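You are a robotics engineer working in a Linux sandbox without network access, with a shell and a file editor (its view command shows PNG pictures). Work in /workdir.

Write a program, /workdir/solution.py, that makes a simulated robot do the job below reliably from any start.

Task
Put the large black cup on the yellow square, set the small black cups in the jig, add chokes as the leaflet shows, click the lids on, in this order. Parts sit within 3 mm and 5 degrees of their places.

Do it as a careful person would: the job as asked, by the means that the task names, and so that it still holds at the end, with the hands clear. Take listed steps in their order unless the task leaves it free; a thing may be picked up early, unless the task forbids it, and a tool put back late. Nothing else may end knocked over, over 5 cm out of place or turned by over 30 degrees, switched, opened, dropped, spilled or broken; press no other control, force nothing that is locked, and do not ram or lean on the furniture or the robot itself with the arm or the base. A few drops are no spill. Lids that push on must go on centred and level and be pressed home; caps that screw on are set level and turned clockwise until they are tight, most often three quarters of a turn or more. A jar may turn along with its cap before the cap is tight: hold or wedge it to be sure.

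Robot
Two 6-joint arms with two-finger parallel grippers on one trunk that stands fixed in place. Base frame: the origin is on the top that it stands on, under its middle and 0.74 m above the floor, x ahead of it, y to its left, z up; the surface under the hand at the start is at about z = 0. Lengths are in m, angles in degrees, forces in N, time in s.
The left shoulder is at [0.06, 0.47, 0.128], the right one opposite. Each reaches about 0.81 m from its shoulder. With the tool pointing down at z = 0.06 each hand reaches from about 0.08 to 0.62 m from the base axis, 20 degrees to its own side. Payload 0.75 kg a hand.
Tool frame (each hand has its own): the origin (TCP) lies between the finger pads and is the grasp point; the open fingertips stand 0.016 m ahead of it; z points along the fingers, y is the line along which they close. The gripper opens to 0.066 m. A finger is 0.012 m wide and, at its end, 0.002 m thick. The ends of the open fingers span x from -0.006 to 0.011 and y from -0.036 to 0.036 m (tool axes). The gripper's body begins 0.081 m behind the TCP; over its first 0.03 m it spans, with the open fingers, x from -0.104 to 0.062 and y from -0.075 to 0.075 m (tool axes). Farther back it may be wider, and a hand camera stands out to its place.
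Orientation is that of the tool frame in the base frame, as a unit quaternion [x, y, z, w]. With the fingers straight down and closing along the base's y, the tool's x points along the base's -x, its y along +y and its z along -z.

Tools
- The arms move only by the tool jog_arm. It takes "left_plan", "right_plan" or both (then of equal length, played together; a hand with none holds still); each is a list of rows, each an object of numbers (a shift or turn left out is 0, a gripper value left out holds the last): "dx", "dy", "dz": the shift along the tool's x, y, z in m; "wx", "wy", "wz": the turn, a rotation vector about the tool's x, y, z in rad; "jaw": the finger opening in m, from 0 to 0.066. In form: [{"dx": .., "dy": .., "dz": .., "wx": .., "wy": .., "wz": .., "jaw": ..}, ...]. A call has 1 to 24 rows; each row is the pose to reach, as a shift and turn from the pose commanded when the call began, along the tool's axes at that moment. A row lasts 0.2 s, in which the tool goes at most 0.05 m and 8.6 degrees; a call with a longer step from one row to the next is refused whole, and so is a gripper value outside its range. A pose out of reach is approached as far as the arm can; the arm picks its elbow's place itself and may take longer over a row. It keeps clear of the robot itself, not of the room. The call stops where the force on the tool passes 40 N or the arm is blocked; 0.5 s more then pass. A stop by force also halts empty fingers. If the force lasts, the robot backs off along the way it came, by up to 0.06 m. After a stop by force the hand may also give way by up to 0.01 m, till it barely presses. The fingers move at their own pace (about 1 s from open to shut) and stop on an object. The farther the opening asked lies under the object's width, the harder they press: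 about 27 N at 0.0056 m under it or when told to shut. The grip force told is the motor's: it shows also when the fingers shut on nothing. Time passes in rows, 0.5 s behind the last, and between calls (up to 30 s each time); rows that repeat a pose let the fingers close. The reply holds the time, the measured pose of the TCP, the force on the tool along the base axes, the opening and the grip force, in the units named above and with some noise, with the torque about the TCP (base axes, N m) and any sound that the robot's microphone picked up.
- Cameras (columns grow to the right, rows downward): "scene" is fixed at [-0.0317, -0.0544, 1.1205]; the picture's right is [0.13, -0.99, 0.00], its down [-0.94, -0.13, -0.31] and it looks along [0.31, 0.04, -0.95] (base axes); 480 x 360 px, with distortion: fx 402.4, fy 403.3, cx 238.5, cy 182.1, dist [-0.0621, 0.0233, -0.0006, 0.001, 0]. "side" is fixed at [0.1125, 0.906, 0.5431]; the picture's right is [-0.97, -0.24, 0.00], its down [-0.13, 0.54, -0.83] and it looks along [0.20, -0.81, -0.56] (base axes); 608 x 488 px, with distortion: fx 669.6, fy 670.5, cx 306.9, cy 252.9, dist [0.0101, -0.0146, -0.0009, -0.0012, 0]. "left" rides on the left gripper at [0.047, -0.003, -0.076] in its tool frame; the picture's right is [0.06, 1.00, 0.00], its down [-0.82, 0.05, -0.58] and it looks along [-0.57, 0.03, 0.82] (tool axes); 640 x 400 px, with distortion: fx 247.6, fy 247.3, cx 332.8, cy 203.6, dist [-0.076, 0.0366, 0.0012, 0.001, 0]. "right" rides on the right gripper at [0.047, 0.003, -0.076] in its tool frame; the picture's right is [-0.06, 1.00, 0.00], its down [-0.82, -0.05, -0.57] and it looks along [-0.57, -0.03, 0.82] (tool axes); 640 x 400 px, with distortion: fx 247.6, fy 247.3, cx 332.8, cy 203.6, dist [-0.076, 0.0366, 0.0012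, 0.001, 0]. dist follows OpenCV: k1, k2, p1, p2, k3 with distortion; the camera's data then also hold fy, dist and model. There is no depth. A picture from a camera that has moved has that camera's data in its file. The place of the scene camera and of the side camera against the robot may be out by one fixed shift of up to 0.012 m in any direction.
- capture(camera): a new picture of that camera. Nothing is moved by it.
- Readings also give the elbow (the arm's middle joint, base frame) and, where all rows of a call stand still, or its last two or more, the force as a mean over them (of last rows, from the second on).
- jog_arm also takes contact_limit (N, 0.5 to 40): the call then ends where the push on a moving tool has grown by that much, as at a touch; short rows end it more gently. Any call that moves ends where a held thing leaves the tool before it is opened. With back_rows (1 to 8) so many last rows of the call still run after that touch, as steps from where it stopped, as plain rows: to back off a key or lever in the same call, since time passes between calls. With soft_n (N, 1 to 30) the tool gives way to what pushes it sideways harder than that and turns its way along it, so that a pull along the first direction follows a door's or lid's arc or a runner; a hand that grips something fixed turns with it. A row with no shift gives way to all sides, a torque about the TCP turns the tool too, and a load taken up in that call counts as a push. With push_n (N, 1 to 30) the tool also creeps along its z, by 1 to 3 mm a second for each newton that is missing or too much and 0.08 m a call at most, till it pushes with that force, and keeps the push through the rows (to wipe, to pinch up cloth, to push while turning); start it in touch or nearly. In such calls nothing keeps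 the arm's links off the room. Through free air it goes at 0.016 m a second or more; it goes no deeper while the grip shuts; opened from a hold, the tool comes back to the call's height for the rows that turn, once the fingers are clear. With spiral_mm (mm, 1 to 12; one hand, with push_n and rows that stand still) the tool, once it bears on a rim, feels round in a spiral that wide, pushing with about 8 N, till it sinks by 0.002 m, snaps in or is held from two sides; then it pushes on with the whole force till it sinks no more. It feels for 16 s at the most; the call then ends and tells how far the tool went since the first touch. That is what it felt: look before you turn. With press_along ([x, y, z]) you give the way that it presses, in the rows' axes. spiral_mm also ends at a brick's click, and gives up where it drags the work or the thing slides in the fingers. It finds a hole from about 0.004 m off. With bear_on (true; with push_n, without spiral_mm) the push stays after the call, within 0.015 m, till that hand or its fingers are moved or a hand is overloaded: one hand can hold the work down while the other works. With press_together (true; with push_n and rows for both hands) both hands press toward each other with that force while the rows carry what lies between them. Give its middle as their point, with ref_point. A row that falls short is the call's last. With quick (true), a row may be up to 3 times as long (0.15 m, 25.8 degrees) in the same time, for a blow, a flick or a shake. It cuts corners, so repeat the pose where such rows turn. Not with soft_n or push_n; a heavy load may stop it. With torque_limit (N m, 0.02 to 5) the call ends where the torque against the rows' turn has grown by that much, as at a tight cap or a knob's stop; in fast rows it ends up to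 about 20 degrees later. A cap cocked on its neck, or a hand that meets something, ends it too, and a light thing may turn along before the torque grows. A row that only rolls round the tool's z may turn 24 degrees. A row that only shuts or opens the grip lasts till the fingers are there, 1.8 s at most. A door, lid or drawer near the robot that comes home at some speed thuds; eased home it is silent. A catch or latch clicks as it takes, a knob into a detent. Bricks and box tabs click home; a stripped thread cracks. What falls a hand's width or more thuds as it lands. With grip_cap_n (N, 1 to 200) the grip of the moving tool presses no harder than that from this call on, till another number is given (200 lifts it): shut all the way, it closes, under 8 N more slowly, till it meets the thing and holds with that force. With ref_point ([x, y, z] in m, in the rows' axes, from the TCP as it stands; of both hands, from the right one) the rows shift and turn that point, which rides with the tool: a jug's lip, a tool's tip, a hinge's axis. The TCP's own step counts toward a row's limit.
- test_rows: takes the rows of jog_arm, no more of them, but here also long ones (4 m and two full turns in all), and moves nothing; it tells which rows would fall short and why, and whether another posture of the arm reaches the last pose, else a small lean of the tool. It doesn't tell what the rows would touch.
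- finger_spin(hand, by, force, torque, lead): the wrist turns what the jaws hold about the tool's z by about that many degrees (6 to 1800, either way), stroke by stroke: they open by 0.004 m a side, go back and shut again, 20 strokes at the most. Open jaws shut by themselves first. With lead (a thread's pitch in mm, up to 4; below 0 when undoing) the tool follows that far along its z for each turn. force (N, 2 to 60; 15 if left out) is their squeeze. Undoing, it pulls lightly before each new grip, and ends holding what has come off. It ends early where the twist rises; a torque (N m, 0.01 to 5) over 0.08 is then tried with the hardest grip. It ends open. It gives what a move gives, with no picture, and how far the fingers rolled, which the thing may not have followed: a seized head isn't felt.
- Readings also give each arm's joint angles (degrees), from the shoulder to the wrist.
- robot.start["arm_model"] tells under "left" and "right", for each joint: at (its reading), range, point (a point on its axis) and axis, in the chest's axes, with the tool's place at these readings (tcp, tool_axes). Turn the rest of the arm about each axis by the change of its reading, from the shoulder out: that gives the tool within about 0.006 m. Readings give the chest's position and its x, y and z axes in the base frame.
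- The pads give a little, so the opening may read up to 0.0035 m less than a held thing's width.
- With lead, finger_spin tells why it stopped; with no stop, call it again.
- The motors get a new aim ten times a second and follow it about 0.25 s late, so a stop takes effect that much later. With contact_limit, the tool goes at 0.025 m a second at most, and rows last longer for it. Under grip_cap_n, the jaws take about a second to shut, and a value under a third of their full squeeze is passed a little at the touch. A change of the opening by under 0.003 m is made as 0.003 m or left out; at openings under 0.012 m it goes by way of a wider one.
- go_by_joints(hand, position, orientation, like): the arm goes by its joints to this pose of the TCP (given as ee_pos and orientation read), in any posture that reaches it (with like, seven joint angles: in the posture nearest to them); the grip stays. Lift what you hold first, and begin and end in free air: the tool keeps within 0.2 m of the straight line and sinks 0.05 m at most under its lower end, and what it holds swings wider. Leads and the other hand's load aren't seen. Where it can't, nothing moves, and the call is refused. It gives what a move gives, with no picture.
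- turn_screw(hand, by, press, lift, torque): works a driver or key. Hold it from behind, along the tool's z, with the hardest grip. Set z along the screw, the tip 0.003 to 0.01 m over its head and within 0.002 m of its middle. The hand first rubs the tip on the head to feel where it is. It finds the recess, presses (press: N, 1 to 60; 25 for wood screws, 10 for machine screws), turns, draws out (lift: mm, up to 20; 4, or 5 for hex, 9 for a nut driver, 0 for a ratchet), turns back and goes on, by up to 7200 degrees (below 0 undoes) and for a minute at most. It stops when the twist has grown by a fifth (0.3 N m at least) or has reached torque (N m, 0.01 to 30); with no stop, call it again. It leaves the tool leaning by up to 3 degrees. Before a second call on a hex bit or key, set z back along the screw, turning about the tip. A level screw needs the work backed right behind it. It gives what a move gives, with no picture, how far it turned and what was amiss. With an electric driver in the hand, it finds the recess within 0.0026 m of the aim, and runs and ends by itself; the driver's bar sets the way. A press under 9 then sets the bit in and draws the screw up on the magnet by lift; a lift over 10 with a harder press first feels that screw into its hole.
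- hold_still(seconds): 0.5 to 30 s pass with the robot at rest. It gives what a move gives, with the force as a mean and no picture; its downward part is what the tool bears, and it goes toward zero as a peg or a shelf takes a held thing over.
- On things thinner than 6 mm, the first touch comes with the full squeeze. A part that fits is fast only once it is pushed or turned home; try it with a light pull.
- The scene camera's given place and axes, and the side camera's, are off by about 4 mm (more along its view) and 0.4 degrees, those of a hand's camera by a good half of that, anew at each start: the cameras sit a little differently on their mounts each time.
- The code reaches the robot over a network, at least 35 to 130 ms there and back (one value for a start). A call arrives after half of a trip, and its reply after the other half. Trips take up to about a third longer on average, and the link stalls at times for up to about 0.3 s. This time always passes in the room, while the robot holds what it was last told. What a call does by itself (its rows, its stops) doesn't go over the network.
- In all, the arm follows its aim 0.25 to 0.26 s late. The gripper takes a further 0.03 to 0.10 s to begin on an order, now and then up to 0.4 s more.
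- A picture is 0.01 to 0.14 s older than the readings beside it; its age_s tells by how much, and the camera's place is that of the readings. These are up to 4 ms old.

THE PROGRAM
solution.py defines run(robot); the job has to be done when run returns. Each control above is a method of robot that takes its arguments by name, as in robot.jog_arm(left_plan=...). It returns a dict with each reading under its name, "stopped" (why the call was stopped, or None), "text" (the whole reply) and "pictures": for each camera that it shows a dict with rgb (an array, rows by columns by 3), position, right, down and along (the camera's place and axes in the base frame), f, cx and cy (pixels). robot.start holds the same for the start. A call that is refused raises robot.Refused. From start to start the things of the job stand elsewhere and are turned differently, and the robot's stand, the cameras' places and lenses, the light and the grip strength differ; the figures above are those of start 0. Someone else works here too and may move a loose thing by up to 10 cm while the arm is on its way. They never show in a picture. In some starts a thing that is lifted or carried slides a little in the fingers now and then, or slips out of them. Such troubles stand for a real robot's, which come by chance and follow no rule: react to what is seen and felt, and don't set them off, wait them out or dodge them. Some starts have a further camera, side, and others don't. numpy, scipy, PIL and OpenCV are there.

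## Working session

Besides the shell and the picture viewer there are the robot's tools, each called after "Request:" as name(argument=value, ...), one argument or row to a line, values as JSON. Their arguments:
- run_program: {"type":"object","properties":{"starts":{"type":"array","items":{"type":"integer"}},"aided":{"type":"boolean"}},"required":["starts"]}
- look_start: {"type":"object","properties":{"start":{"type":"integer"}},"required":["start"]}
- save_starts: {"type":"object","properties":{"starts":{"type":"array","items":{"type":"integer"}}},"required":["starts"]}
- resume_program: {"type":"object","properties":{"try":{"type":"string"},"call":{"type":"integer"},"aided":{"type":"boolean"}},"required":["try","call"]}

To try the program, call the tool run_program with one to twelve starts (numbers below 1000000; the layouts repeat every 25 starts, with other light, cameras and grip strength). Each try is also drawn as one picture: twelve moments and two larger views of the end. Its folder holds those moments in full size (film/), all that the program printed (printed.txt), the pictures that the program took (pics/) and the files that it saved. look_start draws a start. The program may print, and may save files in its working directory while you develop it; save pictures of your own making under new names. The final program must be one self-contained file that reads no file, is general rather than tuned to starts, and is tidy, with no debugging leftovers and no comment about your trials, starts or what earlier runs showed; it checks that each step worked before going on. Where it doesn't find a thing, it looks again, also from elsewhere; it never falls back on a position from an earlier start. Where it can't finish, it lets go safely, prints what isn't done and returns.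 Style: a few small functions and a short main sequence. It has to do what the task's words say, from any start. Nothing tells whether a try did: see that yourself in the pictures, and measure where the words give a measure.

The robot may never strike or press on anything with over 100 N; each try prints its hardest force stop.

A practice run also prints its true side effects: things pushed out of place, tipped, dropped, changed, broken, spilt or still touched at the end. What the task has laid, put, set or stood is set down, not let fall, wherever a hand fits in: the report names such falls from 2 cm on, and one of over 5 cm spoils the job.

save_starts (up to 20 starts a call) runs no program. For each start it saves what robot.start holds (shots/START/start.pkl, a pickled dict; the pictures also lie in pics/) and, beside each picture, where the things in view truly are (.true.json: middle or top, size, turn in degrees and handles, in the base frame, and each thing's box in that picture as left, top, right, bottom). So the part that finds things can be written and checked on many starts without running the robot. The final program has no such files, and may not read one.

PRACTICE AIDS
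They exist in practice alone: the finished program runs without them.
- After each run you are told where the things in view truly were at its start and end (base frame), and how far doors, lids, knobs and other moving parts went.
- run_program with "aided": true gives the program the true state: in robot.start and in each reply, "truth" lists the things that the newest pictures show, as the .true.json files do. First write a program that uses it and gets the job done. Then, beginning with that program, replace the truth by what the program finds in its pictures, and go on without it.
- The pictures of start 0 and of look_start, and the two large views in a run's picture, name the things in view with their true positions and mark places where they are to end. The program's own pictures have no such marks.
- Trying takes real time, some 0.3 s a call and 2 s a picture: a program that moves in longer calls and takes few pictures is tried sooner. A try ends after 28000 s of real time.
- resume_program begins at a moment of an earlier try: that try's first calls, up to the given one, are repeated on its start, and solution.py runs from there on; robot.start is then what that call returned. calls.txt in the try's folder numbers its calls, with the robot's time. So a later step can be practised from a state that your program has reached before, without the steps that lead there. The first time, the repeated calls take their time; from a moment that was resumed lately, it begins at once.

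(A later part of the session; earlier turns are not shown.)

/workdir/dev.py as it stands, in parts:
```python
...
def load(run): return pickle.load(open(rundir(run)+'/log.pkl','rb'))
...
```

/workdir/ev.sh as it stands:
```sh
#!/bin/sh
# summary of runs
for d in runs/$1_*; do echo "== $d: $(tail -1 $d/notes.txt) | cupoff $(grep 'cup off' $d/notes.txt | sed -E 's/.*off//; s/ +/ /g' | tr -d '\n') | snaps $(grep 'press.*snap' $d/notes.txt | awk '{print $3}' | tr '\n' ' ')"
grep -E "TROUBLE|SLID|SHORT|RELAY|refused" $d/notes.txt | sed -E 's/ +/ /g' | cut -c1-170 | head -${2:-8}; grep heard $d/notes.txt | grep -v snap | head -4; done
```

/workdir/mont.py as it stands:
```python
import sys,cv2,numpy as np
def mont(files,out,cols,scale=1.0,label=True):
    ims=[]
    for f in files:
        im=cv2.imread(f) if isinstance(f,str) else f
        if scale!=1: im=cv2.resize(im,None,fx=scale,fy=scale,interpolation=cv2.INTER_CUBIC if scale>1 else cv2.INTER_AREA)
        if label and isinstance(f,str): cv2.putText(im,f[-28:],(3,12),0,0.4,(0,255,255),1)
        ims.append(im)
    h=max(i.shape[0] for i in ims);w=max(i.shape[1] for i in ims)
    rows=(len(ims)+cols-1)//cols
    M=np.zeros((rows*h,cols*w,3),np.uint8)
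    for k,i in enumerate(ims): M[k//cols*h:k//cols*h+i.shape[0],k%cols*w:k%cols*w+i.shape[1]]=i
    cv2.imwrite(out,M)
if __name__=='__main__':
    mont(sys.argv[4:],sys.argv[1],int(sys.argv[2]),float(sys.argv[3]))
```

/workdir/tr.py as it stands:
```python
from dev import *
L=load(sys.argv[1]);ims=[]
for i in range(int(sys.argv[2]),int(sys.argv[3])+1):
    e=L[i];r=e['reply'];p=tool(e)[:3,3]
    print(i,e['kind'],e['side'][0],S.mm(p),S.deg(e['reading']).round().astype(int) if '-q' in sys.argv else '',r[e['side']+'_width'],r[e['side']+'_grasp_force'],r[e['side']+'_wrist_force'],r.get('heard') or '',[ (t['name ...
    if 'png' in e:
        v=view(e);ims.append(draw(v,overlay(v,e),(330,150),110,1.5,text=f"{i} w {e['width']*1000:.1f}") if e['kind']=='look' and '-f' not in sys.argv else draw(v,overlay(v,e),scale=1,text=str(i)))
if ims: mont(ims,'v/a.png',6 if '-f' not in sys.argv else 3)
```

Request:
run_program(
  starts=[40,41,42,43,44,45,46,47,48,49],
  aided=true,
)

```text
start 40: the program ran to its end; ended at 761 s after 572 calls; force stops 0; side effects: none; picture: runs/026_start40/film.png
truly, at the start (base frame, m): large black cup middle [0.588, -0.053, 0.063], turned 52.0 degrees; yellow square top [0.396, -0.33, 0.0], turned -90.0 degrees; small black cup middle [0.317, 0.316, 0.018], turned 72.0 degrees; red choke middle [0.047, 0.246, 0.011], turned 28.0 degrees; small black cup middle [0.162, -0.162, 0.018], turned 82.0 degrees; blue choke middle [0.078, 0.066, 0.011], turned 118.0 degrees; small black cup middle [0.317, 0.229, 0.018], turned -120.0 degrees; yellow choke middle [0.294, 0.455, 0.011], turned 108.0 degrees; small black cup middle [0.446, 0.223, 0.018], turned 141.0 degrees; green choke middle [0.366, 0.405, 0.011],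 turned -159.0 degrees; cream lid middle [0.179, 0.115, 0.012], turned 168.0 degrees; cream lid middle [0.404, 0.119, 0.012], turned -88.0 degrees; cream lid middle [0.273, -0.255, 0.012], turned 72.0 degrees; cream lid middle [0.295, -0.171, 0.012], turned -67.0 degrees; leaflet middle [0.61, 0.296, 0.133], turned -88.0 degrees
truly, at the end (base frame, m): large black cup middle [0.395, -0.33, 0.063], turned 46.0 degrees; yellow square top [0.396, -0.33, 0.0], turned -90.0 degrees; small black cup middle [0.252, 0.045, 0.026], turned 34.0 degrees; red choke middle [0.34, 0.045, 0.023], turned 70.0 degrees; small black cup middle [0.252, -0.045, 0.026], turned 74.0 degrees; blue choke middle [0.341, -0.044, 0.023], turned 140.0 degrees; small black cup middle [0.341, 0.045, 0.026], turned -133.0 degrees; yellow choke middle [0.252, 0.044, 0.023], turned 42.0 degrees; small black cup middle [0.341, -0.044, 0.026], turned 111.0 degrees; green choke middle [0.251, -0.045, 0.023], turned 142.0 degrees; cream lid middle [0.252, 0.045, 0.05], turned 173.0 degrees; cream lid middle [0.341, 0.045, 0.05], turned -98.0 degrees; cream lid middle [0.252, -0.045, 0.05], turned 32.0 degrees; cream lid middle [0.341, -0.044, 0.05], turned -63.0 degrees; leaflet middle [0.61, 0.296, 0.133], turned -88.0 degrees; masking tape middle [0.606, -0.42, 0.013], turned -90.0 degrees
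Done.

start 41: the program ran to its end; ended at 730 s after 570 calls; force stops 0; side effects: none; picture: runs/026_start41/film.png
truly, at the start (base frame, m): large black cup middle [0.556, -0.179, 0.063], turned -33.0 degrees; yellow square top [0.396, -0.33, 0.0], turned -90.0 degrees; small black cup middle [0.41, 0.273, 0.018], turned -152.0 degrees; red choke middle [0.236, 0.519, 0.011], turned 2.0 degrees; small black cup middle [0.185, 0.187, 0.018], turned -160.0 degrees; blue choke middle [0.202, 0.264, 0.011], turned 8.0 degrees; small black cup middle [0.012, 0.278, 0.018], turned 125.0 degrees; yellow choke middle [0.411, 0.403, 0.011], turned 114.0 degrees; small black cup middle [0.43, 0.167, 0.018], turned -103.0 degrees; green choke middle [0.271, 0.156, 0.011], turned 3.0 degrees; cream lid middle [0.278, -0.243, 0.012], turned -85.0 degrees; cream lid middle [0.268, -0.148, 0.012], turned 83.0 degrees; cream lid middle [0.168, -0.199, 0.012], turned -164.0 degrees; cream lid middle [0.131, -0.044, 0.012], turned -42.0 degrees; leaflet middle [0.622, 0.213, 0.133], turned -93.0 degrees
truly, at the end (base frame, m): large black cup middle [0.395, -0.332, 0.063], turned -62.0 degrees; yellow square top [0.396, -0.33, 0.0], turned -90.0 degrees; small black cup middle [0.341, -0.045, 0.026], turned 176.0 degrees; red choke middle [0.341, 0.044, 0.023], turned -101.0 degrees; small black cup middle [0.341, 0.045, 0.026], turned -152.0 degrees; blue choke middle [0.342, -0.045, 0.023], turned 2.0 degrees; small black cup middle [0.251, 0.044, 0.026], turned 160.0 degrees; yellow choke middle [0.252, 0.043, 0.023], turned 58.0 degrees; small black cup middle [0.251, -0.045, 0.026], turned -133.0 degrees; green choke middle [0.251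, -0.045, 0.023], turned -11.0 degrees; cream lid middle [0.251, -0.045, 0.05], turned -111.0 degrees; cream lid middle [0.341, -0.045, 0.05], turned 82.0 degrees; cream lid middle [0.251, 0.044, 0.05], turned -163.0 degrees; cream lid middle [0.341, 0.045, 0.05], turned -18.0 degrees; masking tape middle [0.606, -0.42, 0.013], turned -90.0 degrees; leaflet middle [0.622, 0.213, 0.133], turned -93.0 degrees
Done.

start 42: the program ran to its end; ended at 614 s after 449 calls; force stops 0; side effects: none; picture: runs/026_start42/film.png
truly, at the start (base frame, m): large black cup middle [0.537, -0.093, 0.063], turned 24.0 degrees; yellow square top [0.396, -0.33, 0.0], turned -90.0 degrees; small black cup middle [0.123, 0.124, 0.018], turned 163.0 degrees; red choke middle [0.178, 0.225, 0.011], turned -71.0 degrees; small black cup middle [0.086, -0.102, 0.018], turned 24.0 degrees; blue choke middle [0.331, 0.185, 0.011], turned 170.0 degrees; small black cup middle [0.342, 0.28, 0.018], turned -36.0 degrees; yellow choke middle [0.261, 0.508, 0.011], turned 89.0 degrees; small black cup middle [0.433, 0.253, 0.018], turned -9.0 degrees; green choke middle [0.235, 0.4, 0.011], turned -179.0 degrees; cream lid middle [0.422, 0.073, 0.012], turned -41.0 degrees; cream lid middle [0.3, -0.181, 0.012], turned -1.0 degrees; cream lid middle [0.18, -0.339, 0.012], turned 62.0 degrees; cream lid middle [0.071, -0.286, 0.012], turned -95.0 degrees; leaflet middle [0.617, 0.295, 0.133], turned -90.0 degrees
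truly, at the end (base frame, m): large black cup middle [0.396, -0.33, 0.063], turned -36.0 degrees; yellow square top [0.396, -0.33, 0.0], turned -90.0 degrees; small black cup middle [0.341, 0.046, 0.026], turned -174.0 degrees; red choke middle [0.341, 0.044, 0.023], turned -62.0 degrees; small black cup middle [0.341, -0.044, 0.026], turned -7.0 degrees; blue choke middle [0.342, -0.045, 0.023], turned 158.0 degrees; small black cup middle [0.251, -0.044, 0.026], turned -71.0 degrees; yellow choke middle [0.252, 0.044, 0.023], turned 11.0 degrees; small black cup middle [0.251, 0.045, 0.026], turned -46.0 degrees; green choke middle [0.252, -0.044, 0.023], turned 162.0 degrees; cream lid middle [0.341, 0.046, 0.05], turned -48.0 degrees; cream lid middle [0.251, 0.045, 0.05], turned 17.0 degrees; cream lid middle [0.251, -0.044, 0.05], turned 78.0 degrees; cream lid middle [0.341, -0.044, 0.05], turned -113.0 degrees; leaflet middle [0.617, 0.295, 0.133], turned -90.0 degrees; masking tape middle [0.606, -0.42, 0.013], turned -90.0 degrees
Done.

start 43: the program ran to its end; ended at 642 s after 479 calls; force stops 0; side effects: none; picture: runs/026_start43/film.png
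truly, at the start (base frame, m): large black cup middle [0.584, -0.082, 0.063], turned -44.0 degrees; yellow square top [0.396, -0.23, 0.0], turned -90.0 degrees; small black cup middle [0.173, 0.383, 0.018], turned -157.0 degrees; red choke middle [0.201, 0.635, 0.011], turned -172.0 degrees; small black cup middle [0.01, 0.145, 0.018], turned -133.0 degrees; blue choke middle [0.296, 0.378, 0.011], turned 171.0 degrees; small black cup middle [0.355, 0.287, 0.018], turned 85.0 degrees; yellow choke middle [0.282, 0.501, 0.011], turned -11.0 degrees; small black cup middle [0.268, -0.056, 0.018], turned -147.0 degrees; green choke middle [0.276, 0.262, 0.011], turned 103.0 degrees; cream lid middle [0.248, -0.144, 0.012], turned -159.0 degrees; cream lid middle [0.106, -0.107, 0.012], turned 162.0 degrees; cream lid middle [0.16, -0.285, 0.012], turned -156.0 degrees; cream lid middle [0.408, -0.049, 0.012], turned -67.0 degrees; masking tape middle [0.606, -0.32, 0.013], turned -90.0 degrees; leaflet middle [0.607, 0.367, 0.133], turned -95.0 degrees
truly, at the end (base frame, m): large black cup middle [0.396, -0.23, 0.063], turned -86.0 degrees; yellow square top [0.396, -0.23, 0.0], turned -90.0 degrees; small black cup middle [0.251, 0.146, 0.026], turned -163.0 degrees; red choke middle [0.342, 0.144, 0.023], turned 94.0 degrees; small black cup middle [0.251, 0.055, 0.026], turned -118.0 degrees; blue choke middle [0.341, 0.053, 0.023], turned 139.0 degrees; small black cup middle [0.341, 0.054, 0.026], turned 62.0 degrees; yellow choke middle [0.252, 0.145, 0.023], turned -73.0 degrees; small black cup middle [0.341, 0.145, 0.026], turned -129.0 degrees; green choke middle [0.251, 0.054, 0.023], turned 81.0 degrees; cream lid middle [0.341, 0.054, 0.05],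 turned -156.0 degrees; cream lid middle [0.341, 0.145, 0.05], turned -168.0 degrees; cream lid middle [0.251, 0.055, 0.05], turned -146.0 degrees; cream lid middle [0.251, 0.146, 0.05], turned -67.0 degrees; leaflet middle [0.607, 0.367, 0.133], turned -95.0 degrees; masking tape middle [0.606, -0.32, 0.013], turned -90.0 degrees
Trouble: the large cup is not where it was
Trouble: the left arm stopped short: out of reach
Done.

start 44: the program ran to its end; ended at 675 s after 488 calls; force stops 0; side effects: none; picture: runs/026_start44/film.png
truly, at the start (base frame, m): large black cup middle [0.494, -0.034, 0.063], turned 103.0 degrees; yellow square top [0.396, -0.28, 0.0], turned -90.0 degrees; small black cup middle [0.209, 0.475, 0.018], turned -178.0 degrees; red choke middle [0.329, 0.315, 0.011], turned -9.0 degrees; small black cup middle [0.044, 0.266, 0.018], turned -70.0 degrees; blue choke middle [0.189, 0.362, 0.011], turned -116.0 degrees; small black cup middle [0.331, 0.23, 0.018], turned -135.0 degrees; yellow choke middle [0.35, 0.524, 0.011], turned 56.0 degrees; small black cup middle [0.418, 0.34, 0.018], turned -59.0 degrees; green choke middle [0.423, 0.178, 0.011], turned 21.0 degrees; cream lid middle [0.193, -0.094, 0.012], turned -113.0 degrees; cream lid middle [0.312, -0.13, 0.012], turned -159.0 degrees; cream lid middle [0.14, -0.32, 0.012], turned -24.0 degrees; cream lid middle [0.27, -0.231, 0.012], turned 19.0 degrees; leaflet middle [0.579, 0.375, 0.133], turned -92.0 degrees
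truly, at the end (base frame, m): large black cup middle [0.397, -0.281, 0.063], turned 113.0 degrees; yellow square top [0.396, -0.28, 0.0], turned -90.0 degrees; small black cup middle [0.251, 0.094, 0.026], turned 131.0 degrees; red choke middle [0.341, 0.095, 0.023], turned -34.0 degrees; small black cup middle [0.252, 0.005, 0.026], turned -41.0 degrees; blue choke middle [0.34, 0.006, 0.023], turned 103.0 degrees; small black cup middle [0.341, 0.006, 0.026], turned -153.0 degrees; yellow choke middle [0.252, 0.094, 0.023], turned -16.0 degrees; small black cup middle [0.341, 0.095, 0.026], turned -77.0 degrees; green choke middle [0.251, 0.006, 0.023], turned -21.0 degrees; cream lid middle [0.341, 0.095, 0.05], turned -89.0 degrees; cream lid middle [0.251, 0.094, 0.05], turned -142.0 degrees; cream lid middle [0.252, 0.005, 0.05], turned -47.0 degrees; cream lid middle [0.341, 0.006, 0.05], turned 46.0 degrees; leaflet middle [0.579, 0.375, 0.133], turned -92.0 degrees; masking tape middle [0.606, -0.37, 0.013], turned -90.0 degrees
Done.

start 45: the program ran to its end; ended at 675 s after 500 calls; force stops 0; side effects: none; picture: runs/026_start45/film.png
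truly, at the start (base frame, m): large black cup middle [0.512, -0.276, 0.063], turned 78.0 degrees; yellow square top [0.396, -0.43, 0.0], turned -90.0 degrees; small black cup middle [0.434, 0.102, 0.018], turned -86.0 degrees; red choke middle [0.222, 0.211, 0.011], turned -81.0 degrees; small black cup middle [0.422, 0.304, 0.018], turned -40.0 degrees; blue choke middle [0.44, 0.025, 0.011], turned -143.0 degrees; small black cup middle [0.313, 0.137, 0.018], turned 100.0 degrees; yellow choke middle [0.289, 0.404, 0.011], turned -13.0 degrees; small black cup middle [0.154, -0.07, 0.018], turned 35.0 degrees; green choke middle [0.158, 0.021, 0.011], turned 166.0 degrees; cream lid middle [0.093, -0.254, 0.012], turned 48.0 degrees; cream lid middle [0.485, -0.131, 0.012], turned -102.0 degrees; cream lid middle [0.075, -0.157, 0.012], turned -87.0 degrees; cream lid middle [0.194, -0.557, 0.012], turned 154.0 degrees; leaflet middle [0.601, 0.167, 0.133], turned -86.0 degrees
truly, at the end (base frame, m): large black cup middle [0.397, -0.43, 0.063], turned 67.0 degrees; yellow square top [0.396, -0.43, 0.0], turned -90.0 degrees; small black cup middle [0.341, -0.055, 0.026], turned -103.0 degrees; red choke middle [0.34, -0.055, 0.023], turned -84.0 degrees; small black cup middle [0.251, -0.056, 0.026], turned -85.0 degrees; blue choke middle [0.34, -0.146, 0.023], turned -147.0 degrees; small black cup middle [0.34, -0.145, 0.026], turned 65.0 degrees; yellow choke middle [0.252, -0.055, 0.023], turned -68.0 degrees; small black cup middle [0.251, -0.145, 0.026], turned 16.0 degrees; green choke middle [0.251, -0.145, 0.023], turned 149.0 degrees; cream lid middle [0.251, -0.056, 0.05], turned 32.0 degrees; cream lid middle [0.34, -0.145, 0.05], turned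 -92.0 degrees; cream lid middle [0.341, -0.055, 0.05], turned -117.0 degrees; cream lid middle [0.251, -0.145, 0.05], turned -146.0 degrees; masking tape middle [0.606, -0.52, 0.013], turned -90.0 degrees
Done.

start 46: the program ran to its end; ended at 667 s after 503 calls; force stops 0; side effects: none; picture: runs/026_start46/film.png
truly, at the start (base frame, m): large black cup middle [0.452, -0.114, 0.063], turned 55.0 degrees; yellow square top [0.396, -0.23, 0.0], turned -90.0 degrees; small black cup middle [0.261, 0.489, 0.018], turned -93.0 degrees; red choke middle [0.246, 0.29, 0.011], turned -158.0 degrees; small black cup middle [0.043, 0.105, 0.018], turned 78.0 degrees; blue choke middle [0.436, 0.343, 0.011], turned 6.0 degrees; small black cup middle [0.334, 0.289, 0.018], turned -120.0 degrees; yellow choke middle [0.454, 0.227, 0.011], turned -44.0 degrees; small black cup middle [0.074, 0.265, 0.018], turned 32.0 degrees; green choke middle [0.369, 0.533, 0.011], turned 64.0 degrees; cream lid middle [0.149, 0.121, 0.012], turned 3.0 degrees; cream lid middle [0.195, -0.142, 0.012], turned 71.0 degrees; cream lid middle [0.318, -0.379, 0.012], turned 94.0 degrees; cream lid middle [0.121, -0.019, 0.012], turned 56.0 degrees; leaflet middle [0.628, 0.392, 0.133], turned -90.0 degrees
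truly, at the end (base frame, m): large black cup middle [0.397, -0.23, 0.063], turned 83.0 degrees; yellow square top [0.396, -0.23, 0.0], turned -90.0 degrees; small black cup middle [0.251, 0.054, 0.026], turned -164.0 degrees; red choke middle [0.342, 0.145, 0.023], turned -162.0 degrees; small black cup middle [0.251, 0.145, 0.026], turned 83.0 degrees; blue choke middle [0.341, 0.055, 0.023], turned -32.0 degrees; small black cup middle [0.341, 0.145, 0.026], turned -136.0 degrees; yellow choke middle [0.252, 0.144, 0.023], turned -76.0 degrees; small black cup middle [0.341, 0.056, 0.026], turned 66.0 degrees; green choke middle [0.251, 0.054, 0.023], turned -13.0 degrees; cream lid middle [0.341, 0.145, 0.05], turned 30.0 degrees; cream lid middle [0.251, 0.054, 0.05], turned 76.0 degrees; cream lid middle [0.341, 0.056, 0.05], turned 137.0 degrees; cream lid middle [0.251, 0.145, 0.05], turned 50.0 degrees; leaflet middle [0.628, 0.392, 0.133], turned -90.0 degrees; masking tape middle [0.606, -0.32, 0.013], turned -90.0 degrees
Done.

start 47: the program ran to its end; ended at 757 s after 561 calls; force stops 1, the hardest at 40 N; side effects: none; picture: runs/026_start47/film.png
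truly, at the start (base frame, m): large black cup middle [0.606, -0.204, 0.063], turned -87.0 degrees; yellow square top [0.396, -0.43, 0.0], turned -90.0 degrees; small black cup middle [0.243, 0.089, 0.018], turned -93.0 degrees; red choke middle [0.416, 0.158, 0.011], turned 106.0 degrees; small black cup middle [0.113, 0.022, 0.018], turned -83.0 degrees; blue choke middle [0.144, 0.177, 0.011], turned -25.0 degrees; small black cup middle [0.437, 0.081, 0.018], turned 14.0 degrees; yellow choke middle [0.324, 0.222, 0.011], turned 86.0 degrees; small black cup middle [0.312, 0.37, 0.018], turned 151.0 degrees; green choke middle [0.201, 0.316, 0.011], turned 110.0 degrees; cream lid middle [0.126, -0.126, 0.012], turned 81.0 degrees; cream lid middle [0.482, -0.277, 0.012], turned 1.0 degrees; cream lid middle [0.163, -0.24, 0.012], turned 16.0 degrees; cream lid middle [0.263, -0.295, 0.012], turned -143.0 degrees; leaflet middle [0.595, 0.207, 0.133], turned -88.0 degrees; masking tape middle [0.606, -0.52, 0.013], turned -90.0 degrees
truly, at the end (base frame, m): large black cup middle [0.396, -0.429, 0.063], turned -149.0 degrees; yellow square top [0.396, -0.43, 0.0], turned -90.0 degrees; small black cup middle [0.251, -0.144, 0.026], turned -109.0 degrees; red choke middle [0.342, -0.055, 0.023], turned 85.0 degrees; small black cup middle [0.341, -0.145, 0.026], turned -89.0 degrees; blue choke middle [0.342, -0.144, 0.023], turned -56.0 degrees; small black cup middle [0.252, -0.055, 0.026], turned -14.0 degrees; yellow choke middle [0.251, -0.055, 0.023], turned 51.0 degrees; small black cup middle [0.341, -0.054, 0.026], turned 111.0 degrees; green choke middle [0.252, -0.145, 0.023], turned 141.0 degrees; cream lid middle [0.251, -0.144, 0.05],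 turned 61.0 degrees; cream lid middle [0.252, -0.055, 0.05], turned 43.0 degrees; cream lid middle [0.341, -0.145, 0.05], turned -4.0 degrees; cream lid middle [0.341, -0.054, 0.05], turned -127.0 degrees; masking tape middle [0.606, -0.52, 0.013], turned -90.0 degrees; leaflet middle [0.595, 0.207, 0.133], turned -88.0 degrees
Trouble: the yellow choke is not where it was
Trouble: the right arm stopped short: stopped in row 2 (right hand): the force on the tool passed its limit at 40 N (the readings are from after the stop); the commanded pose is now the measured one
Done.

start 48: the program ran to its end; ended at 728 s after 507 calls; force stops 0; side effects: none; picture: runs/026_start48/film.png
truly, at the start (base frame, m): large black cup middle [0.548, -0.293, 0.063], turned -104.0 degrees; yellow square top [0.396, -0.43, 0.0], turned -90.0 degrees; small black cup middle [0.534, -0.09, 0.018], turned 126.0 degrees; red choke middle [0.188, 0.167, 0.011], turned 86.0 degrees; small black cup middle [0.19, -0.289, 0.018], turned -94.0 degrees; blue choke middle [0.21, 0.397, 0.011], turned 19.0 degrees; small black cup middle [0.402, 0.256, 0.018], turned 67.0 degrees; yellow choke middle [0.301, 0.172, 0.011], turned 77.0 degrees; small black cup middle [0.22, 0.086, 0.018], turned -30.0 degrees; green choke middle [0.254, 0.31, 0.011], turned 24.0 degrees; cream lid middle [0.303, -0.247, 0.012], turned 39.0 degrees; cream lid middle [0.413, -0.292, 0.012], turned -1.0 degrees; cream lid middle [0.18, -0.395, 0.012], turned 13.0 degrees; cream lid middle [0.09, -0.07, 0.012], turned 155.0 degrees; leaflet middle [0.598, 0.219, 0.133], turned -88.0 degrees
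truly, at the end (base frame, m): large black cup middle [0.395, -0.429, 0.063], turned -148.0 degrees; yellow square top [0.396, -0.43, 0.0], turned -90.0 degrees; small black cup middle [0.341, -0.054, 0.026], turned 143.0 degrees; red choke middle [0.341, -0.054, 0.023], turned 91.0 degrees; small black cup middle [0.251, -0.145, 0.026], turned -88.0 degrees; blue choke middle [0.341, -0.146, 0.023], turned -40.0 degrees; small black cup middle [0.251, -0.054, 0.026], turned 30.0 degrees; yellow choke middle [0.251, -0.054, 0.023], turned 59.0 degrees; small black cup middle [0.341, -0.145, 0.026], turned -55.0 degrees; green choke middle [0.252, -0.146, 0.023], turned -40.0 degrees; cream lid middle [0.341, -0.054, 0.05], turned 51.0 degrees; cream lid middle [0.251, -0.054, 0.05], turned 22.0 degrees; cream lid middle [0.251, -0.145, 0.05], turned 42.0 degrees; cream lid middle [0.341, -0.145, 0.05], turned 104.0 degrees; masking tape middle [0.606, -0.52, 0.013], turned -90.0 degrees; leaflet middle [0.598, 0.219, 0.133], turned -88.0 degrees
Done.

start 49: the program ran to its end; ended at 694 s after 501 calls; force stops 0; side effects: none; picture: runs/026_start49/film.png
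truly, at the start (base frame, m): large black cup middle [0.533, -0.072, 0.063], turned 94.0 degrees; yellow square top [0.396, -0.23, 0.0], turned -90.0 degrees; small black cup middle [0.449, 0.404, 0.018], turned 0.0 degrees; red choke middle [0.355, 0.549, 0.011], turned -141.0 degrees; small black cup middle [0.35, 0.371, 0.018], turned 81.0 degrees; blue choke middle [0.258, 0.472, 0.011], turned -95.0 degrees; small black cup middle [0.463, 0.232, 0.018], turned -64.0 degrees; yellow choke middle [0.254, 0.606, 0.011], turned 116.0 degrees; small black cup middle [0.013, 0.149, 0.018], turned 115.0 degrees; green choke middle [0.271, 0.335, 0.011], turned -124.0 degrees; cream lid middle [0.268, -0.228, 0.012], turned 17.0 degrees; cream lid middle [0.333, -0.115, 0.012], turned -9.0 degrees; cream lid middle [0.163, 0.099, 0.012], turned -1.0 degrees; cream lid middle [0.177, -0.136, 0.012], turned -122.0 degrees; leaflet middle [0.618, 0.361, 0.133], turned -89.0 degrees
truly, at the end (base frame, m): large black cup middle [0.396, -0.23, 0.063], turned 61.0 degrees; yellow square top [0.396, -0.23, 0.0], turned -90.0 degrees; small black cup middle [0.341, 0.054, 0.026], turned -46.0 degrees; red choke middle [0.341, 0.145, 0.023], turned 155.0 degrees; small black cup middle [0.251, 0.146, 0.026], turned 41.0 degrees; blue choke middle [0.341, 0.055, 0.023], turned -152.0 degrees; small black cup middle [0.251, 0.055, 0.026], turned -98.0 degrees; yellow choke middle [0.25, 0.147, 0.023], turned 22.0 degrees; small black cup middle [0.342, 0.145, 0.026], turned -166.0 degrees; green choke middle [0.251, 0.054, 0.023], turned -158.0 degrees; cream lid middle [0.251, 0.055, 0.05], turned 41.0 degrees; cream lid middle [0.341, 0.054, 0.05], turned 60.0 degrees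; cream lid middle [0.342, 0.145, 0.05], turned 24.0 degrees; cream lid middle [0.251, 0.146, 0.05], turned -102.0 degrees; leaflet middle [0.618, 0.361, 0.133], turned -89.0 degrees; masking tape middle [0.606, -0.32, 0.013], turned -90.0 degrees
Done.
```

```bash
cd /workdir; ./ev.sh 026 10; python t36.py 026; python t37.py 026
```

```text
== runs/026_start40: [569] cpu 30 clock 758.0 | cupoff  [-192.9 -278.7] [-5.6 -3.4] [-1.7 -1.3] [-1.4 -1.4] [2.4 3.2] [1. 0.] [ 0.9 -0.2] | snaps 18 15 21 18 
[232] grip small cup [343.1 -43.1 49.2] 0.97 kept 0.05 SLID [ 0. -0.3 -2.6] [-0.4 0.5] | vs truth [1.4 2. 0.2] tilt 2
[446] grip lid [341.7 47.6 53.8] 0.95 kept 0.73 SLID [-0. 0. 1.5] [-1.7 -1.3] | vs truth [0.3 2.1 2.3] tilt 3
== runs/026_start41: [567] cpu 29 clock 727.5 | cupoff  [-157.8 -153.1] [-3.1 -1.1] [-2.3 -0.9] [-2. -0.8] [2.6 1. ] [0.9 1.3] [0.7 1.2] | snaps 21 18 18 18 
== runs/026_start42: [446] cpu 23 clock 611.5 | cupoff  [-142.9 -236.8] [0.1 0. ] [ 0.2 -0.1] | snaps 18 18 18 18 
[115] grip small cup [246.6 -45.4 53.9] 0.98 kept 0.72 SLID [-1.8 1.1 1.6] [-0.6 -0.9] | vs truth [-4.5 -2. -0.1] tilt 1
== runs/026_start43: [472] cpu 26 clock 638.0 | cupoff  [-190.9 -146.8] [-164.5 -82.6] [-0. -0.4] [ 0.1 -0.4] | snaps 15 18 21 18 
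[45] TROUBLE the large cup is not where it was
[154] SHORT None ["left hand out of reach, approached as far as the arm can: row 2 (row 2: the arm would meet the robot's body; short by 0.003 m and 0.0 degrees)"]
[154] TROUBLE the left arm stopped short: out of reach
[168] grip small cup [353.3 148.6 50.7] 0.92 kept 0.63 SLID [-1. 2. 1.7] [-1. -0.5] | vs truth [13.1 -0.2 -0.3] tilt 0
== runs/026_start44: [485] cpu 26 clock 671.5 | cupoff  [ -98.3 -245.9] [-3.5 -2.7] [-1. 0.5] [-0.9 0.6] | snaps 21 27 21 15 
== runs/026_start45: [497] cpu 26 clock 673.1 | cupoff  [-117.5 -152.3] [-4.2 -1.1] [-0.3 -0.3] [ 0. -0.4] | snaps 18 18 21 18 
[215] grip small cup [341.5 -54.2 51.1] 0.80 kept 0.54 SLID [-2.4 2. -1.9] [1.6 1.6] | vs truth [ 4.8 -2.8 -3.9] tilt 1
== runs/026_start46: [500] cpu 27 clock 663.7 | cupoff  [ -56. -116.8] [1.8 0.7] [2.6 0.5] [-1.7 0.1] [-1.6 -0. ] | snaps 18 15 21 18 
== runs/026_start47: [554] cpu 31 clock 754.5 | cupoff  [-210.5 -225.4] [-4.3 -1.4] [-0.4 0.3] [-0.3 0.1] | snaps 21 15 18 18 
[110] grip small cup [ 335.7 -145. 51.5] 0.96 kept 0.58 SLID [-0. 0.1 1.8] [ 0.2 -0.1] | vs truth [-4.2 -1.1 -0.5] tilt 0
[218] grip small cup [246.8 -58.3 16.5] 0.86 kept 0.64 SLID [ 1.7 -1.8 -0.9] [-2.1 -2. ] | vs truth [-4.5 -1.2 -0.5] tilt 3
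[272] MOVE green choke RELAY left cost 0.1 tilt 0 [-49. -1. 135. 0. 46. -0.] [-82. 42. 73. 0. 65. -45.]
[315] grip green choke [ 245.1 -147. 74. ] 0.60 kept 0.38 SLID [-1. -0.6 0.8] [-2. 2.6] | vs truth [-4.5 -2.4 -0.1] tilt 0
[366] TROUBLE the yellow choke is not where it was
[470] SHORT stopped in row 2 (right hand): the force on the tool passed its limit at 40 N (the readings are from after the stop); the commanded pose is now the measured o
[470] TROUBLE the right arm stopped short: stopped in row 2 (right hand): the force on the tool passed its limit at 40 N (the readings are from after the stop); the comma
== runs/026_start48: [504] cpu 27 clock 725.9 | cupoff  [-150.9 -137.4] [1.5 2.4] [ 0.8 -0.9] [ 1.3 -0.8] | snaps 18 18 21 15 
[229] MOVE blue choke RELAY left cost 0.3 tilt 8 [-20. -3. 138. -4. 53. -22.] [-80. 46. 68. -4. 74. -27.]
[243] grip blue choke [126.1 10.8 32.1] 0.83 kept 0.59 SLID [-0.7 -0.2 0.5] [-0.1 0.5] | vs truth [ 4.2 0.8 -1.9] tilt 1
== runs/026_start49: [498] cpu 28 clock 690.5 | cupoff  [-141. -156.] [-0.7 -2. ] [ 0.8 -0.9] [ 0.7 -0.8] | snaps 18 15 21 21 
tilt 0.0 24 low [0.3 0.7 1.8 3.  3.9] lag [-1.3  0.4  2.5] early lag [-2.3  0.6  2.4] drop [23. 26. 27.] drop-low [21.1 23.6 24.5 25.4]
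tilt 8.0 7 low [1.3 1.7 2.5 3.1 3.2] lag [-0.2  1.1  1.8] early lag [0.5 1.5 3.5] drop [26. 26. 28.] drop-low [22.8 24.  24.8 25. ]
tilt 15.0 6 low [0.3 0.8 1.9 4.  4.4] lag [-1.2  0.4  3. ] early lag [-0.9  1.   2.1] drop [24.  26.5 28. ] drop-low [22.6 24.1 24.6 24.6]
tilt 22.0 3 low [1.1 1.1 1.4 4.4 5.2] lag [-0.3 -0.2  3.7] early lag [-1.6 -1.2  0.5] drop [23. 26. 30.] drop-low [21.9 24.6 24.8 24.8]
[]
[[ 0.   2.9  1.4  0.4 41.1 27.  56.1]
 [ 0.   1.  -0.5  0.2 41.4 25.  56.5]
 [ 0.   1.7  0.2 -1.6 41.2 26.  56.2]
 [ 0.   1.3 -0.1  0.8 41.2 24.  56.2]
 [ 8.   3.   1.7  0.5 41.1 28.  56.2]
 [ 8.   3.2  1.8  2.  41.3 26.  56.4]
 [ 0.   1.6  0.1  0.6 41.1 25.  56.2]
 [22.   1.1 -0.3 -1.6 41.2 23.  56.1]
 [ 0.   2.4  0.8 -0.1 40.9 26.  56.1]
 [22.   1.4 -0.2 -1.2 41.2 26.  56.3]]
026_start40 []  
026_start41 []  
026_start42 []  
026_start43 []  moved
026_start44 []  
026_start45 []  
026_start46 []  
026_start47 []  moved
026_start48 []  
026_start49 []  
large cup 25 [-0.9 -0.9 -0.8  0.   0.7  1.2]
small cup 123 [-1.3 -1.2 -0.8  0.   1.2  2.2]
choke 124 [-1.7 -1.4 -0.8  0.1  1.5  3.5]
lid 81 [-2.3 -2.2 -1.8 -0.3  0.6  1.7]
```

```bash
cd /workdir; grep -n -B22 -A22 "SHORT" runs/026_start47/notes.txt | cut -c1-220; echo; grep -n -B8 -A8 "SHORT" runs/026_start43/notes.txt | cut -c1-320
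```

```text
382-[448]     step 8.0 [-0.3  0.5  8.7]
383-[449]     step 8.0 [-0.5  0.9  8.4]
384-[450]     step 8.0 [-0.5  0.8  8.3]
385-[451]     step 5.0 [0.3 0.4 5.9]
386-[452]     step 2.5 [ 0.5 -0.7  2.5]
387-[453]     step -0.0 [ 0.9 -0.1  1.3]
388-[454]     step -2.5 [0.8 0.2 1. ]
389-[455]     step -5.0 [0.7 0.3 0.8]
390-[456]   grip lid [246.7 -55.7  40.3] 0.97 kept 0.96  [-0.1  0.   0.1] [0.1 0.1] | vs truth [-5.4 -1.6  0.8] tilt 1
391-[456]   down [ 0.8 -0.3  0.8] [-0.4 -0.1]
392-[457]   press 9 [ 0.   0.1 -0.1] None 
393-[458]   press 12 [ 0.  -0.1 -0.3] None 
394-[459] heard snap
395-[459]   press 15 [-0.3 -0.2 -1.2] None snap
396-[463]   jig 136 [ 0.5 -0.2 -0. ]
397-[463]   seated lid [246.3 -56.   39.9] 0.96 [0.3 0.  1.4] [0.1 0.4] | vs truth [-5.6 -1.1  1.4] tilt 0
398-[463] MOVE lid blue right cost 0.0 tilt 0 [ 67.   6. 127.   0.  47.  -0.] [50. 31. 84.  0. 66. -0.]
399-[465]   locate lid [ 157.1 -241.7    2.3] 0.82 | vs truth [-5.9 -1.7  1.8] tilt 0
400-[467]   locate lid [ 157.2 -241.7    1.5] 0.99 | vs truth [-5.8 -1.7  1. ] tilt 0
401-[469]   locate lid [ 157.3 -241.9    0.9] 0.95 | vs truth [-5.7 -2.   0.4] tilt 0
402-[469]   pre0 [-0.2  0.2 -0.4]
403-[469]   pre [-0.2  0.2 -0.4]
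404:[470] SHORT stopped in row 2 (right hand): the force on the tool passed its limit at 40 N (the readings are from after the stop); the commanded pose is now the measured one []
405-[470] TROUBLE the right arm stopped short: stopped in row 2 (right hand): the force on the tool passed its limit at 40 N (the readings are from after the stop); the commanded pose is now the measured one
406-[474]   grip lid [  55.4 -206.    31.3] 0.95 kept 0.92  [-0.   0.   0.4] [-0.  -0.2] | vs truth [-5.6 -2.   0.8] tilt 2
407-[474]   line up [ 0.4 -1.  31.3]
408-[476]   grip lid [  54.9 -205.6   11.6] 0.95 kept 0.87  [-0.1 -0.   0.8] [ 0.2 -0.3] | vs truth [-5.1 -1.9  1.1] tilt 2
409-[476]   line up [-0.1 -0.6 11.6]
410-[478]     step 8.0 [-0.1  0.1  8.6]
411-[479]     step 5.0 [-0.1 -0.9  5.1]
412-[480]     step 5.0 [-0.2  0.5  4.2]
413-[481]     step 2.0 [-0.1  0.5  1.1]
414-[482]     step -0.4 [0.  0.3 0.7]
415-[483]     step -2.9 [0.4 0.3 0. ]
416-[484]     step -5.3 [ 0.3  0.7 -0. ]
417-[487] MOVE lid blue right cost 0.0 tilt 0 [ 91.   9. 123.   0.  48.   0.] [50. 31. 84.  0. 66. -0.]
418-[489]   locate lid [  55.1 -204.1    2.4] 0.82 | vs truth [-4.9 -2.2  1.9] tilt 0
419-[491]   locate lid [  55.1 -204.3    2.2] 0.86 | vs truth [-4.9 -2.4  1.7] tilt 0
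420-[493]   locate lid [  55.3 -204.     1.6] 0.85 | vs truth [-4.7 -2.   1.1] tilt 0
421-[493]   pre0 [ 0.3 -0.4 -0.5]
422-[493]   pre [ 0.3 -0.4 -0.5]
423-[495]   first lid [  55.9 -203.9    1. ] 0.89 [ 0.6  0.  -0.1] in tool [ 3.7 -0.1 28.6] | vs truth [-5.1 -1.9  1.5] tilt 0
424-[498]   grip lid [ 336.3 -146.3   76.4] 0.98 kept 0.95  [-0.1 -0.2  0.5] [0.3 0. ] | vs truth [-4.7 -1.3  0.9] tilt 0
425-[498]   jig 106 [-0.2 -0.3  0.4]
426-[498]   line up [ 0.6 -0.4 36.5]

117-[144]     step -5.0 [ 0.2 -0.3 -1.3]
118-[145]   grip small cup [265.3  54.7   7.3] 0.95 kept 0.95  [ 0.2 -0.5 -0.3] [-0.6 -0.3] | vs truth [13.3 -0.4 -0.7] tilt 0
119-[145]   down [ 0.1 -0.4 -1.3] [0.1 0. ]
120-[149]   jig 153 [ 0.  -0.4 -0.4]
121-[149]   seated small cup [265.4  54.7   6.9] 0.94 [ 0.4 -0.2 -1.2] [0.1 0. ] | vs truth [13.3 -0.4 -1.1] tilt 0
122-[149] MOVE small cup red left cost 0.2 tilt 0 [-34. -11. 140.  -0.  50.  29.] [-48.  35.  82.  -0.  63.   0.]
123-[151]   locate small cup [183.9 382.1  -0.2] 0.96 | vs truth [10.9 -0.9 -0.2] tilt 0
124-[153]   locate small cup [184.1 382.1   0.1] 1.00 | vs truth [11.1 -0.9  0.1] tilt 0
125:[154] SHORT None ["left hand out of reach, approached as far as the arm can: row 2 (row 2: the arm would meet the robot's body; short by 0.003 m and 0.0 degrees)"]
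126-[154] TROUBLE the left arm stopped short: out of reach
127-[156] MOVE small cup red left cost 0.5 tilt 8 [-66.  56.  47.   0.  70.  -0.] [-48.  30.  90.  -0.  52.  -0.]
128-[159]   locate small cup [282.8 -56.6  -1.2] 0.99 | vs truth [14.8 -0.6 -1.2] tilt 0
129-[161]   locate small cup [282.9 -56.4  -1.1] 1.00 | vs truth [14.9 -0.4 -1.1] tilt 0
130-[163]   locate small cup [282.9 -56.4  -1. ] 0.95 | vs truth [14.9 -0.5 -1. ] tilt 0
131-[163]   pre0 [0.4 0.6 0.3]
132-[163]   pre [0.4 0.6 0.3]
133-[165]   first small cup [284.2 -59.2  -3.3] 0.68 [ 2.4 -3.5 -0.1] in tool [ 2.5  0.3 37.9] | vs truth [16.2 -3.4 -3.3] tilt 0
```

```bash
cd /workdir; cat dev.py | head -40; python - <<'E'
from dev import *
L=load('runs/026_start47')
for i in range(464,474):
    e=L[i];r=e['reply'];print(i,e['kind'],{k:v for k,v in r.items() if k.startswith('right') and 'joint' not in k and 'elbow' not in k or k in('clock','stopped','heard')})
    print('   ',[ (t['name'],t['centre'],t.get('tilt')) for t in e.get('truth') or [] if t['name']=='cream lid' and t['centre'][0]<.2])
E
python tr.py runs/026_start47 464 474 | tail -30
```

```text
"""offline helpers"""
import sys,pickle,cv2,glob,numpy as np
import solution as S
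from mont import mont
np.set_printoptions(precision=4, suppress=True, linewidth=170)
def rundir(run): return sorted(glob.glob(f'runs/{run}*'))[-1] if not str(run).startswith('runs') else run
def load(run): return pickle.load(open(rundir(run)+'/log.pkl','rb'))
def tool(e): return S.forward(e['side'],e['reading']+e['offset'])
def view(e,mask=True):
    w=e.get('width',e['reply'][e['side']+'_width'])
    f=[S.apply(tool(e),(S.FINGER+(0,w/2,0))*(1,s,1)) for s in(1,-1)] if e['kind']=='look' and mask else e.get('hidden',[]) if mask else []
    return S.View(dict(e['pic'],rgb=cv2.imdecode(np.frombuffer(e['png'],np.uint8),1)),e['pose'].copy(),f)
def tagged(L,t): return [e for e in L if e.get('tag')==t]
def draw(v,groups,centre=None,half=80,scale=5,gain=1.0,text=None):
    im=np.clip(v.picture['rgb'][...,::-1].astype(float)*gain,0,255).astype(np.uint8)
    if centre is None: x0=y0=0;out=cv2.resize(im,None,fx=scale,fy=scale,interpolation=cv2.INTER_CUBIC if scale>=1 else cv2.INTER_AREA)
    else:
        x0,y0=int(centre[0]-half),int(centre[1]-half)
        out=cv2.warpAffine(im,np.array([[scale,0,-x0*scale+(scale-1)/2],[0,scale,-y0*scale+(scale-1)/2]],float),(int(2*half*scale),)*2,flags=cv2.INTER_CUBIC)
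    for px,col in groups:
        for p in np.reshape(px,(-1,2)):
            if np.isfinite(p).all() and abs(p).max()<5000: cv2.circle(out,(int(round((p[0]-x0+.5)*scale-.5)),int(round((p[1]-y0+.5)*scale-.5))),1,col,-1)
    if text: cv2.putText(out,text,(3,14),0,0.5,(0,255,255),1)
    return out
SH={s.name:s for s in (S.LARGE_CUP,S.CUP,S.CHOKE,S.LID)}
def overlay(v,e): return [(v.pixels(S.apply(f[3],S.circle(r[0],r[1],40))),(0,255,255)) for f in e.get('fits',[]) for r in SH[f[1]].rings]
if __name__=='__main__':
    L=load(sys.argv[1]);cols=int(sys.argv[2]);sc=float(sys.argv[3]);ims=[]
    idx=[i for a in sys.argv[4:] for i in (range(int(a.split('-')[0]),int(a.split('-')[1])+1) if '-' in a else [int(a)])]
    for i in idx:
        if i<len(L) and 'png' in L[i]:
            v=view(L[i]);ims.append(draw(v,overlay(v,L[i]),scale=sc,text=f"{i} {L[i]['kind']} {L[i]['side']}"))
    mont(ims,'v/a.png',cols)
464 jog {'stopped': None, 'clock': 647.3, 'right_ee_pos': [0.1587, -0.2334, 0.0994], 'right_orientation': [-0.54, 0.842, 0.019, -0.001], 'right_wrist_force': [1.0, 0.7, 2.8], 'right_torque': [-0.14, 0.0, -0.06], 'right_width': 0.0445, 'right_grasp_force': 0.1}
    []
465 look {'stopped': None, 'clock': 647.3, 'right_ee_pos': [0.1587, -0.2334, 0.0994], 'right_orientation': [-0.54, 0.842, 0.019, -0.001], 'right_wrist_force': [1.0, 0.7, 2.8], 'right_torque': [-0.14, 0.0, -0.06], 'right_width': 0.0445, 'right_grasp_force': 0.1}
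    [('cream lid', [0.126, -0.126, 0.012], 0), ('cream lid', [0.163, -0.24, 0.012], 0)]
466 jog {'stopped': None, 'clock': 649.4, 'right_ee_pos': [0.1587, -0.2325, 0.0554], 'right_orientation': [-0.538, 0.843, 0.018, 0.002], 'right_wrist_force': [1.6, 0.6, 3.7], 'right_torque': [-0.07, 0.11, 0.07], 'right_width': 0.0445, 'right_grasp_force': 0.0}
    []
467 look {'stopped': None, 'clock': 649.4, 'right_ee_pos': [0.1587, -0.2325, 0.0554], 'right_orientation': [-0.538, 0.843, 0.018, 0.002], 'right_wrist_force': [1.6, 0.6, 3.7], 'right_torque': [-0.07, 0.11, 0.07], 'right_width': 0.0445, 'right_grasp_force': 0.0}
    [('cream lid', [0.126, -0.126, 0.012], 0), ('cream lid', [0.163, -0.24, 0.012], 0)]
468 jog {'stopped': None, 'clock': 651.0, 'right_ee_pos': [0.159, -0.2325, 0.0305], 'right_orientation': [-0.535, 0.845, 0.016, 0.0], 'right_wrist_force': [1.2, 0.8, 3.6], 'right_torque': [-0.14, 0.0, 0.13], 'right_width': 0.0445, 'right_grasp_force': 0.1}
    []
469 look {'stopped': None, 'clock': 651.0, 'right_ee_pos': [0.159, -0.2325, 0.0305], 'right_orientation': [-0.535, 0.845, 0.016, 0.0], 'right_wrist_force': [1.2, 0.8, 3.6], 'right_torque': [-0.14, 0.0, 0.13], 'right_width': 0.0445, 'right_grasp_force': 0.1}
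    [('cream lid', [0.126, -0.126, 0.012], 0), ('cream lid', [0.163, -0.24, 0.012], 0)]
470 jog {'stopped': 'stopped in row 2 (right hand): the force on the tool passed its limit at 40 N (the readings are from after the stop); the commanded pose is now the measured one', 'clock': 652.6, 'right_ee_pos': [0.1593, -0.2326, 0.0305], 'right_orientation': [-0.535, 0.845, 0.017, 0.003], 'right_wrist_force': [2.2, 2.3, 0.3], 'right_mean force': [0.8, 0.68, 4.17], 'right_torque': [-0.11, 0.14, 0.02], 'right_width': 0.0176, 'right_grasp_force': 33.2}
    []
471 jog {'stopped': None, 'clock': 654.7, 'right_ee_pos': [0.1592, -0.233, 0.0306], 'right_orientation': [-0.535, 0.845, 0.016, 0.002], 'right_wrist_force': [-0.4, -0.7, -5.2], 'right_torque': [0.09, -0.05, -0.04], 'right_width': 0.0176, 'right_grasp_force': 33.5}
    []
472 jog {'stopped': None, 'clock': 656.7, 'right_ee_pos': [0.1601, -0.2305, 0.0843], 'right_orientation': [-0.538, 0.842, 0.022, 0.009], 'right_wrist_force': [-0.5, 0.1, -6.0], 'right_torque': [0.05, -0.03, 0.08], 'right_width': 0.0176, 'right_grasp_force': 32.9}
    []
473 jog {'stopped': None, 'clock': 660.6, 'right_ee_pos': [0.0522, -0.1968, 0.061], 'right_orientation': [0.742, -0.67, -0.015, 0.003], 'right_wrist_force': [0.1, 0.8, 2.8], 'right_torque': [-0.07, -0.02, -0.04], 'right_width': 0.0176, 'right_grasp_force': 32.9}
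    []
464 jog r [ 159.6 -239.1   98. ]  0.0445 0.1 [1.0, 0.7, 2.8]  []
465 look r [ 159.6 -239.1   98. ]  0.0445 0.1 [1.0, 0.7, 2.8]  [('cream l', [0.163, -0.24, 0.012], 0)]
466 jog r [ 159.  -238.1   54.1]  0.0445 0.0 [1.6, 0.6, 3.7]  []
467 look r [ 159.  -238.1   54.1]  0.0445 0.0 [1.6, 0.6, 3.7]  [('cream l', [0.163, -0.24, 0.012], 0)]
468 jog r [ 158.8 -238.    29.3]  0.0445 0.1 [1.2, 0.8, 3.6]  []
469 look r [ 158.8 -238.    29.3]  0.0445 0.1 [1.2, 0.8, 3.6]  [('cream l', [0.163, -0.24, 0.012], 0)]
470 jog r [ 159.  -238.1   29.4]  0.0176 33.2 [2.2, 2.3, 0.3]  []
471 jog r [ 159.  -238.5   29.4]  0.0176 33.5 [-0.4, -0.7, -5.2]  []
472 jog r [ 160.8 -236.1   82.9]  0.0176 32.9 [-0.5, 0.1, -6.0]  []
473 jog r [  54.7 -201.8   59.7]  0.0176 32.9 [0.1, 0.8, 2.8]  []
474 look r [  54.7 -201.8   59.7]  0.0176 32.9 [0.1, 0.8, 2.8]  [('cream l', [0.061, -0.204, 0.042], 2)]
```

```bash
cd /workdir; cat t37.py; python t37.py 023 024 025 2>&1 | cut -c1-250
```

```text
from dev import *
import collections
D=collections.defaultdict(list)
def kind(n): return 'choke' if 'choke' in n else {'large black cup':'large cup','small black cup':'small cup','cream lid':'lid'}.get(n)
for d in sorted(sum((glob.glob(f'runs/{a}_*') for a in sys.argv[1:]),[])):
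    L=load(d);seq=[];ev=[];n=0
    for i,e in enumerate(L):
        if e['kind']!='look': continue
        f=(e.get('fits') or [[None]])[0]
        if f[0]=='locate' : seq=[];new=True
        if f[0] in('first','grip') and e.get('truth'):
            if new: n+=1;new=False
            T=tool(e);c=[t['centre'] for t in e['truth'] if kind(t['name'])==f[1]]
            if not c: continue
            c=min(c,key=lambda c:np.linalg.norm(c-T[:3,3]));z=(c[2]-T[2,3])*1e3
            if np.linalg.norm(c-T[:3,3])>.12: continue
            if seq and f[1]!='lid' or seq and len(seq)<3:
                D[f[1]].append(z-seq[-1])
                if z-seq[-1]<-2.8: ev.append(f"{f[1]}#{n}.{len(seq)} {z-seq[-1]:.1f}")
            seq.append(z)
    N=open(d+'/notes.txt').read()
    print(d[5:],ev,'OUT'*('left the tool' in N),'moved'*N.count('not where'))
for k,v in D.items(): print(k,len(v),np.percentile(v,[0,1,5,50,95,100]).round(1))
023_start12 []  
023_start18 ['small cup#7.1 -9.3']  moved
023_start19 []  
023_start20 ['small cup#9.1 -4.6']  moved
023_start21 []  
023_start22 []  moved
023_start23 []  
023_start24 []  
024_start20 ['small cup#5.1 -6.0'] OUT 
024_start22 []  
024_start25 []  
024_start26 []  moved
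024_start27 []  
024_start28 []  moved
024_start29 ['small cup#5.1 -5.6']  
024_start30 ['choke#10.1 -4.9']  
025_start20 ['lid#10.1 -3.5', 'lid#11.1 -9.1']  movedmoved
025_start22 []  
025_start31 ['choke#13.1 -4.4'] OUT moved
025_start32 []  
025_start33 []  moved
025_start34 []  
025_start35 [] OUT moved
025_start36 []  moved
025_start37 []  moved
025_start38 []  
large cup 67 [-1.4 -1.2 -0.9 -0.1  1.   1.1]
small cup 316 [-9.3 -4.3 -1.1 -0.   1.1  2.2]
choke 303 [-4.9 -1.9 -0.9  0.1  1.2  2.8]
lid 188 [-9.1 -2.5 -1.9 -0.2  0.8  2.1]
```

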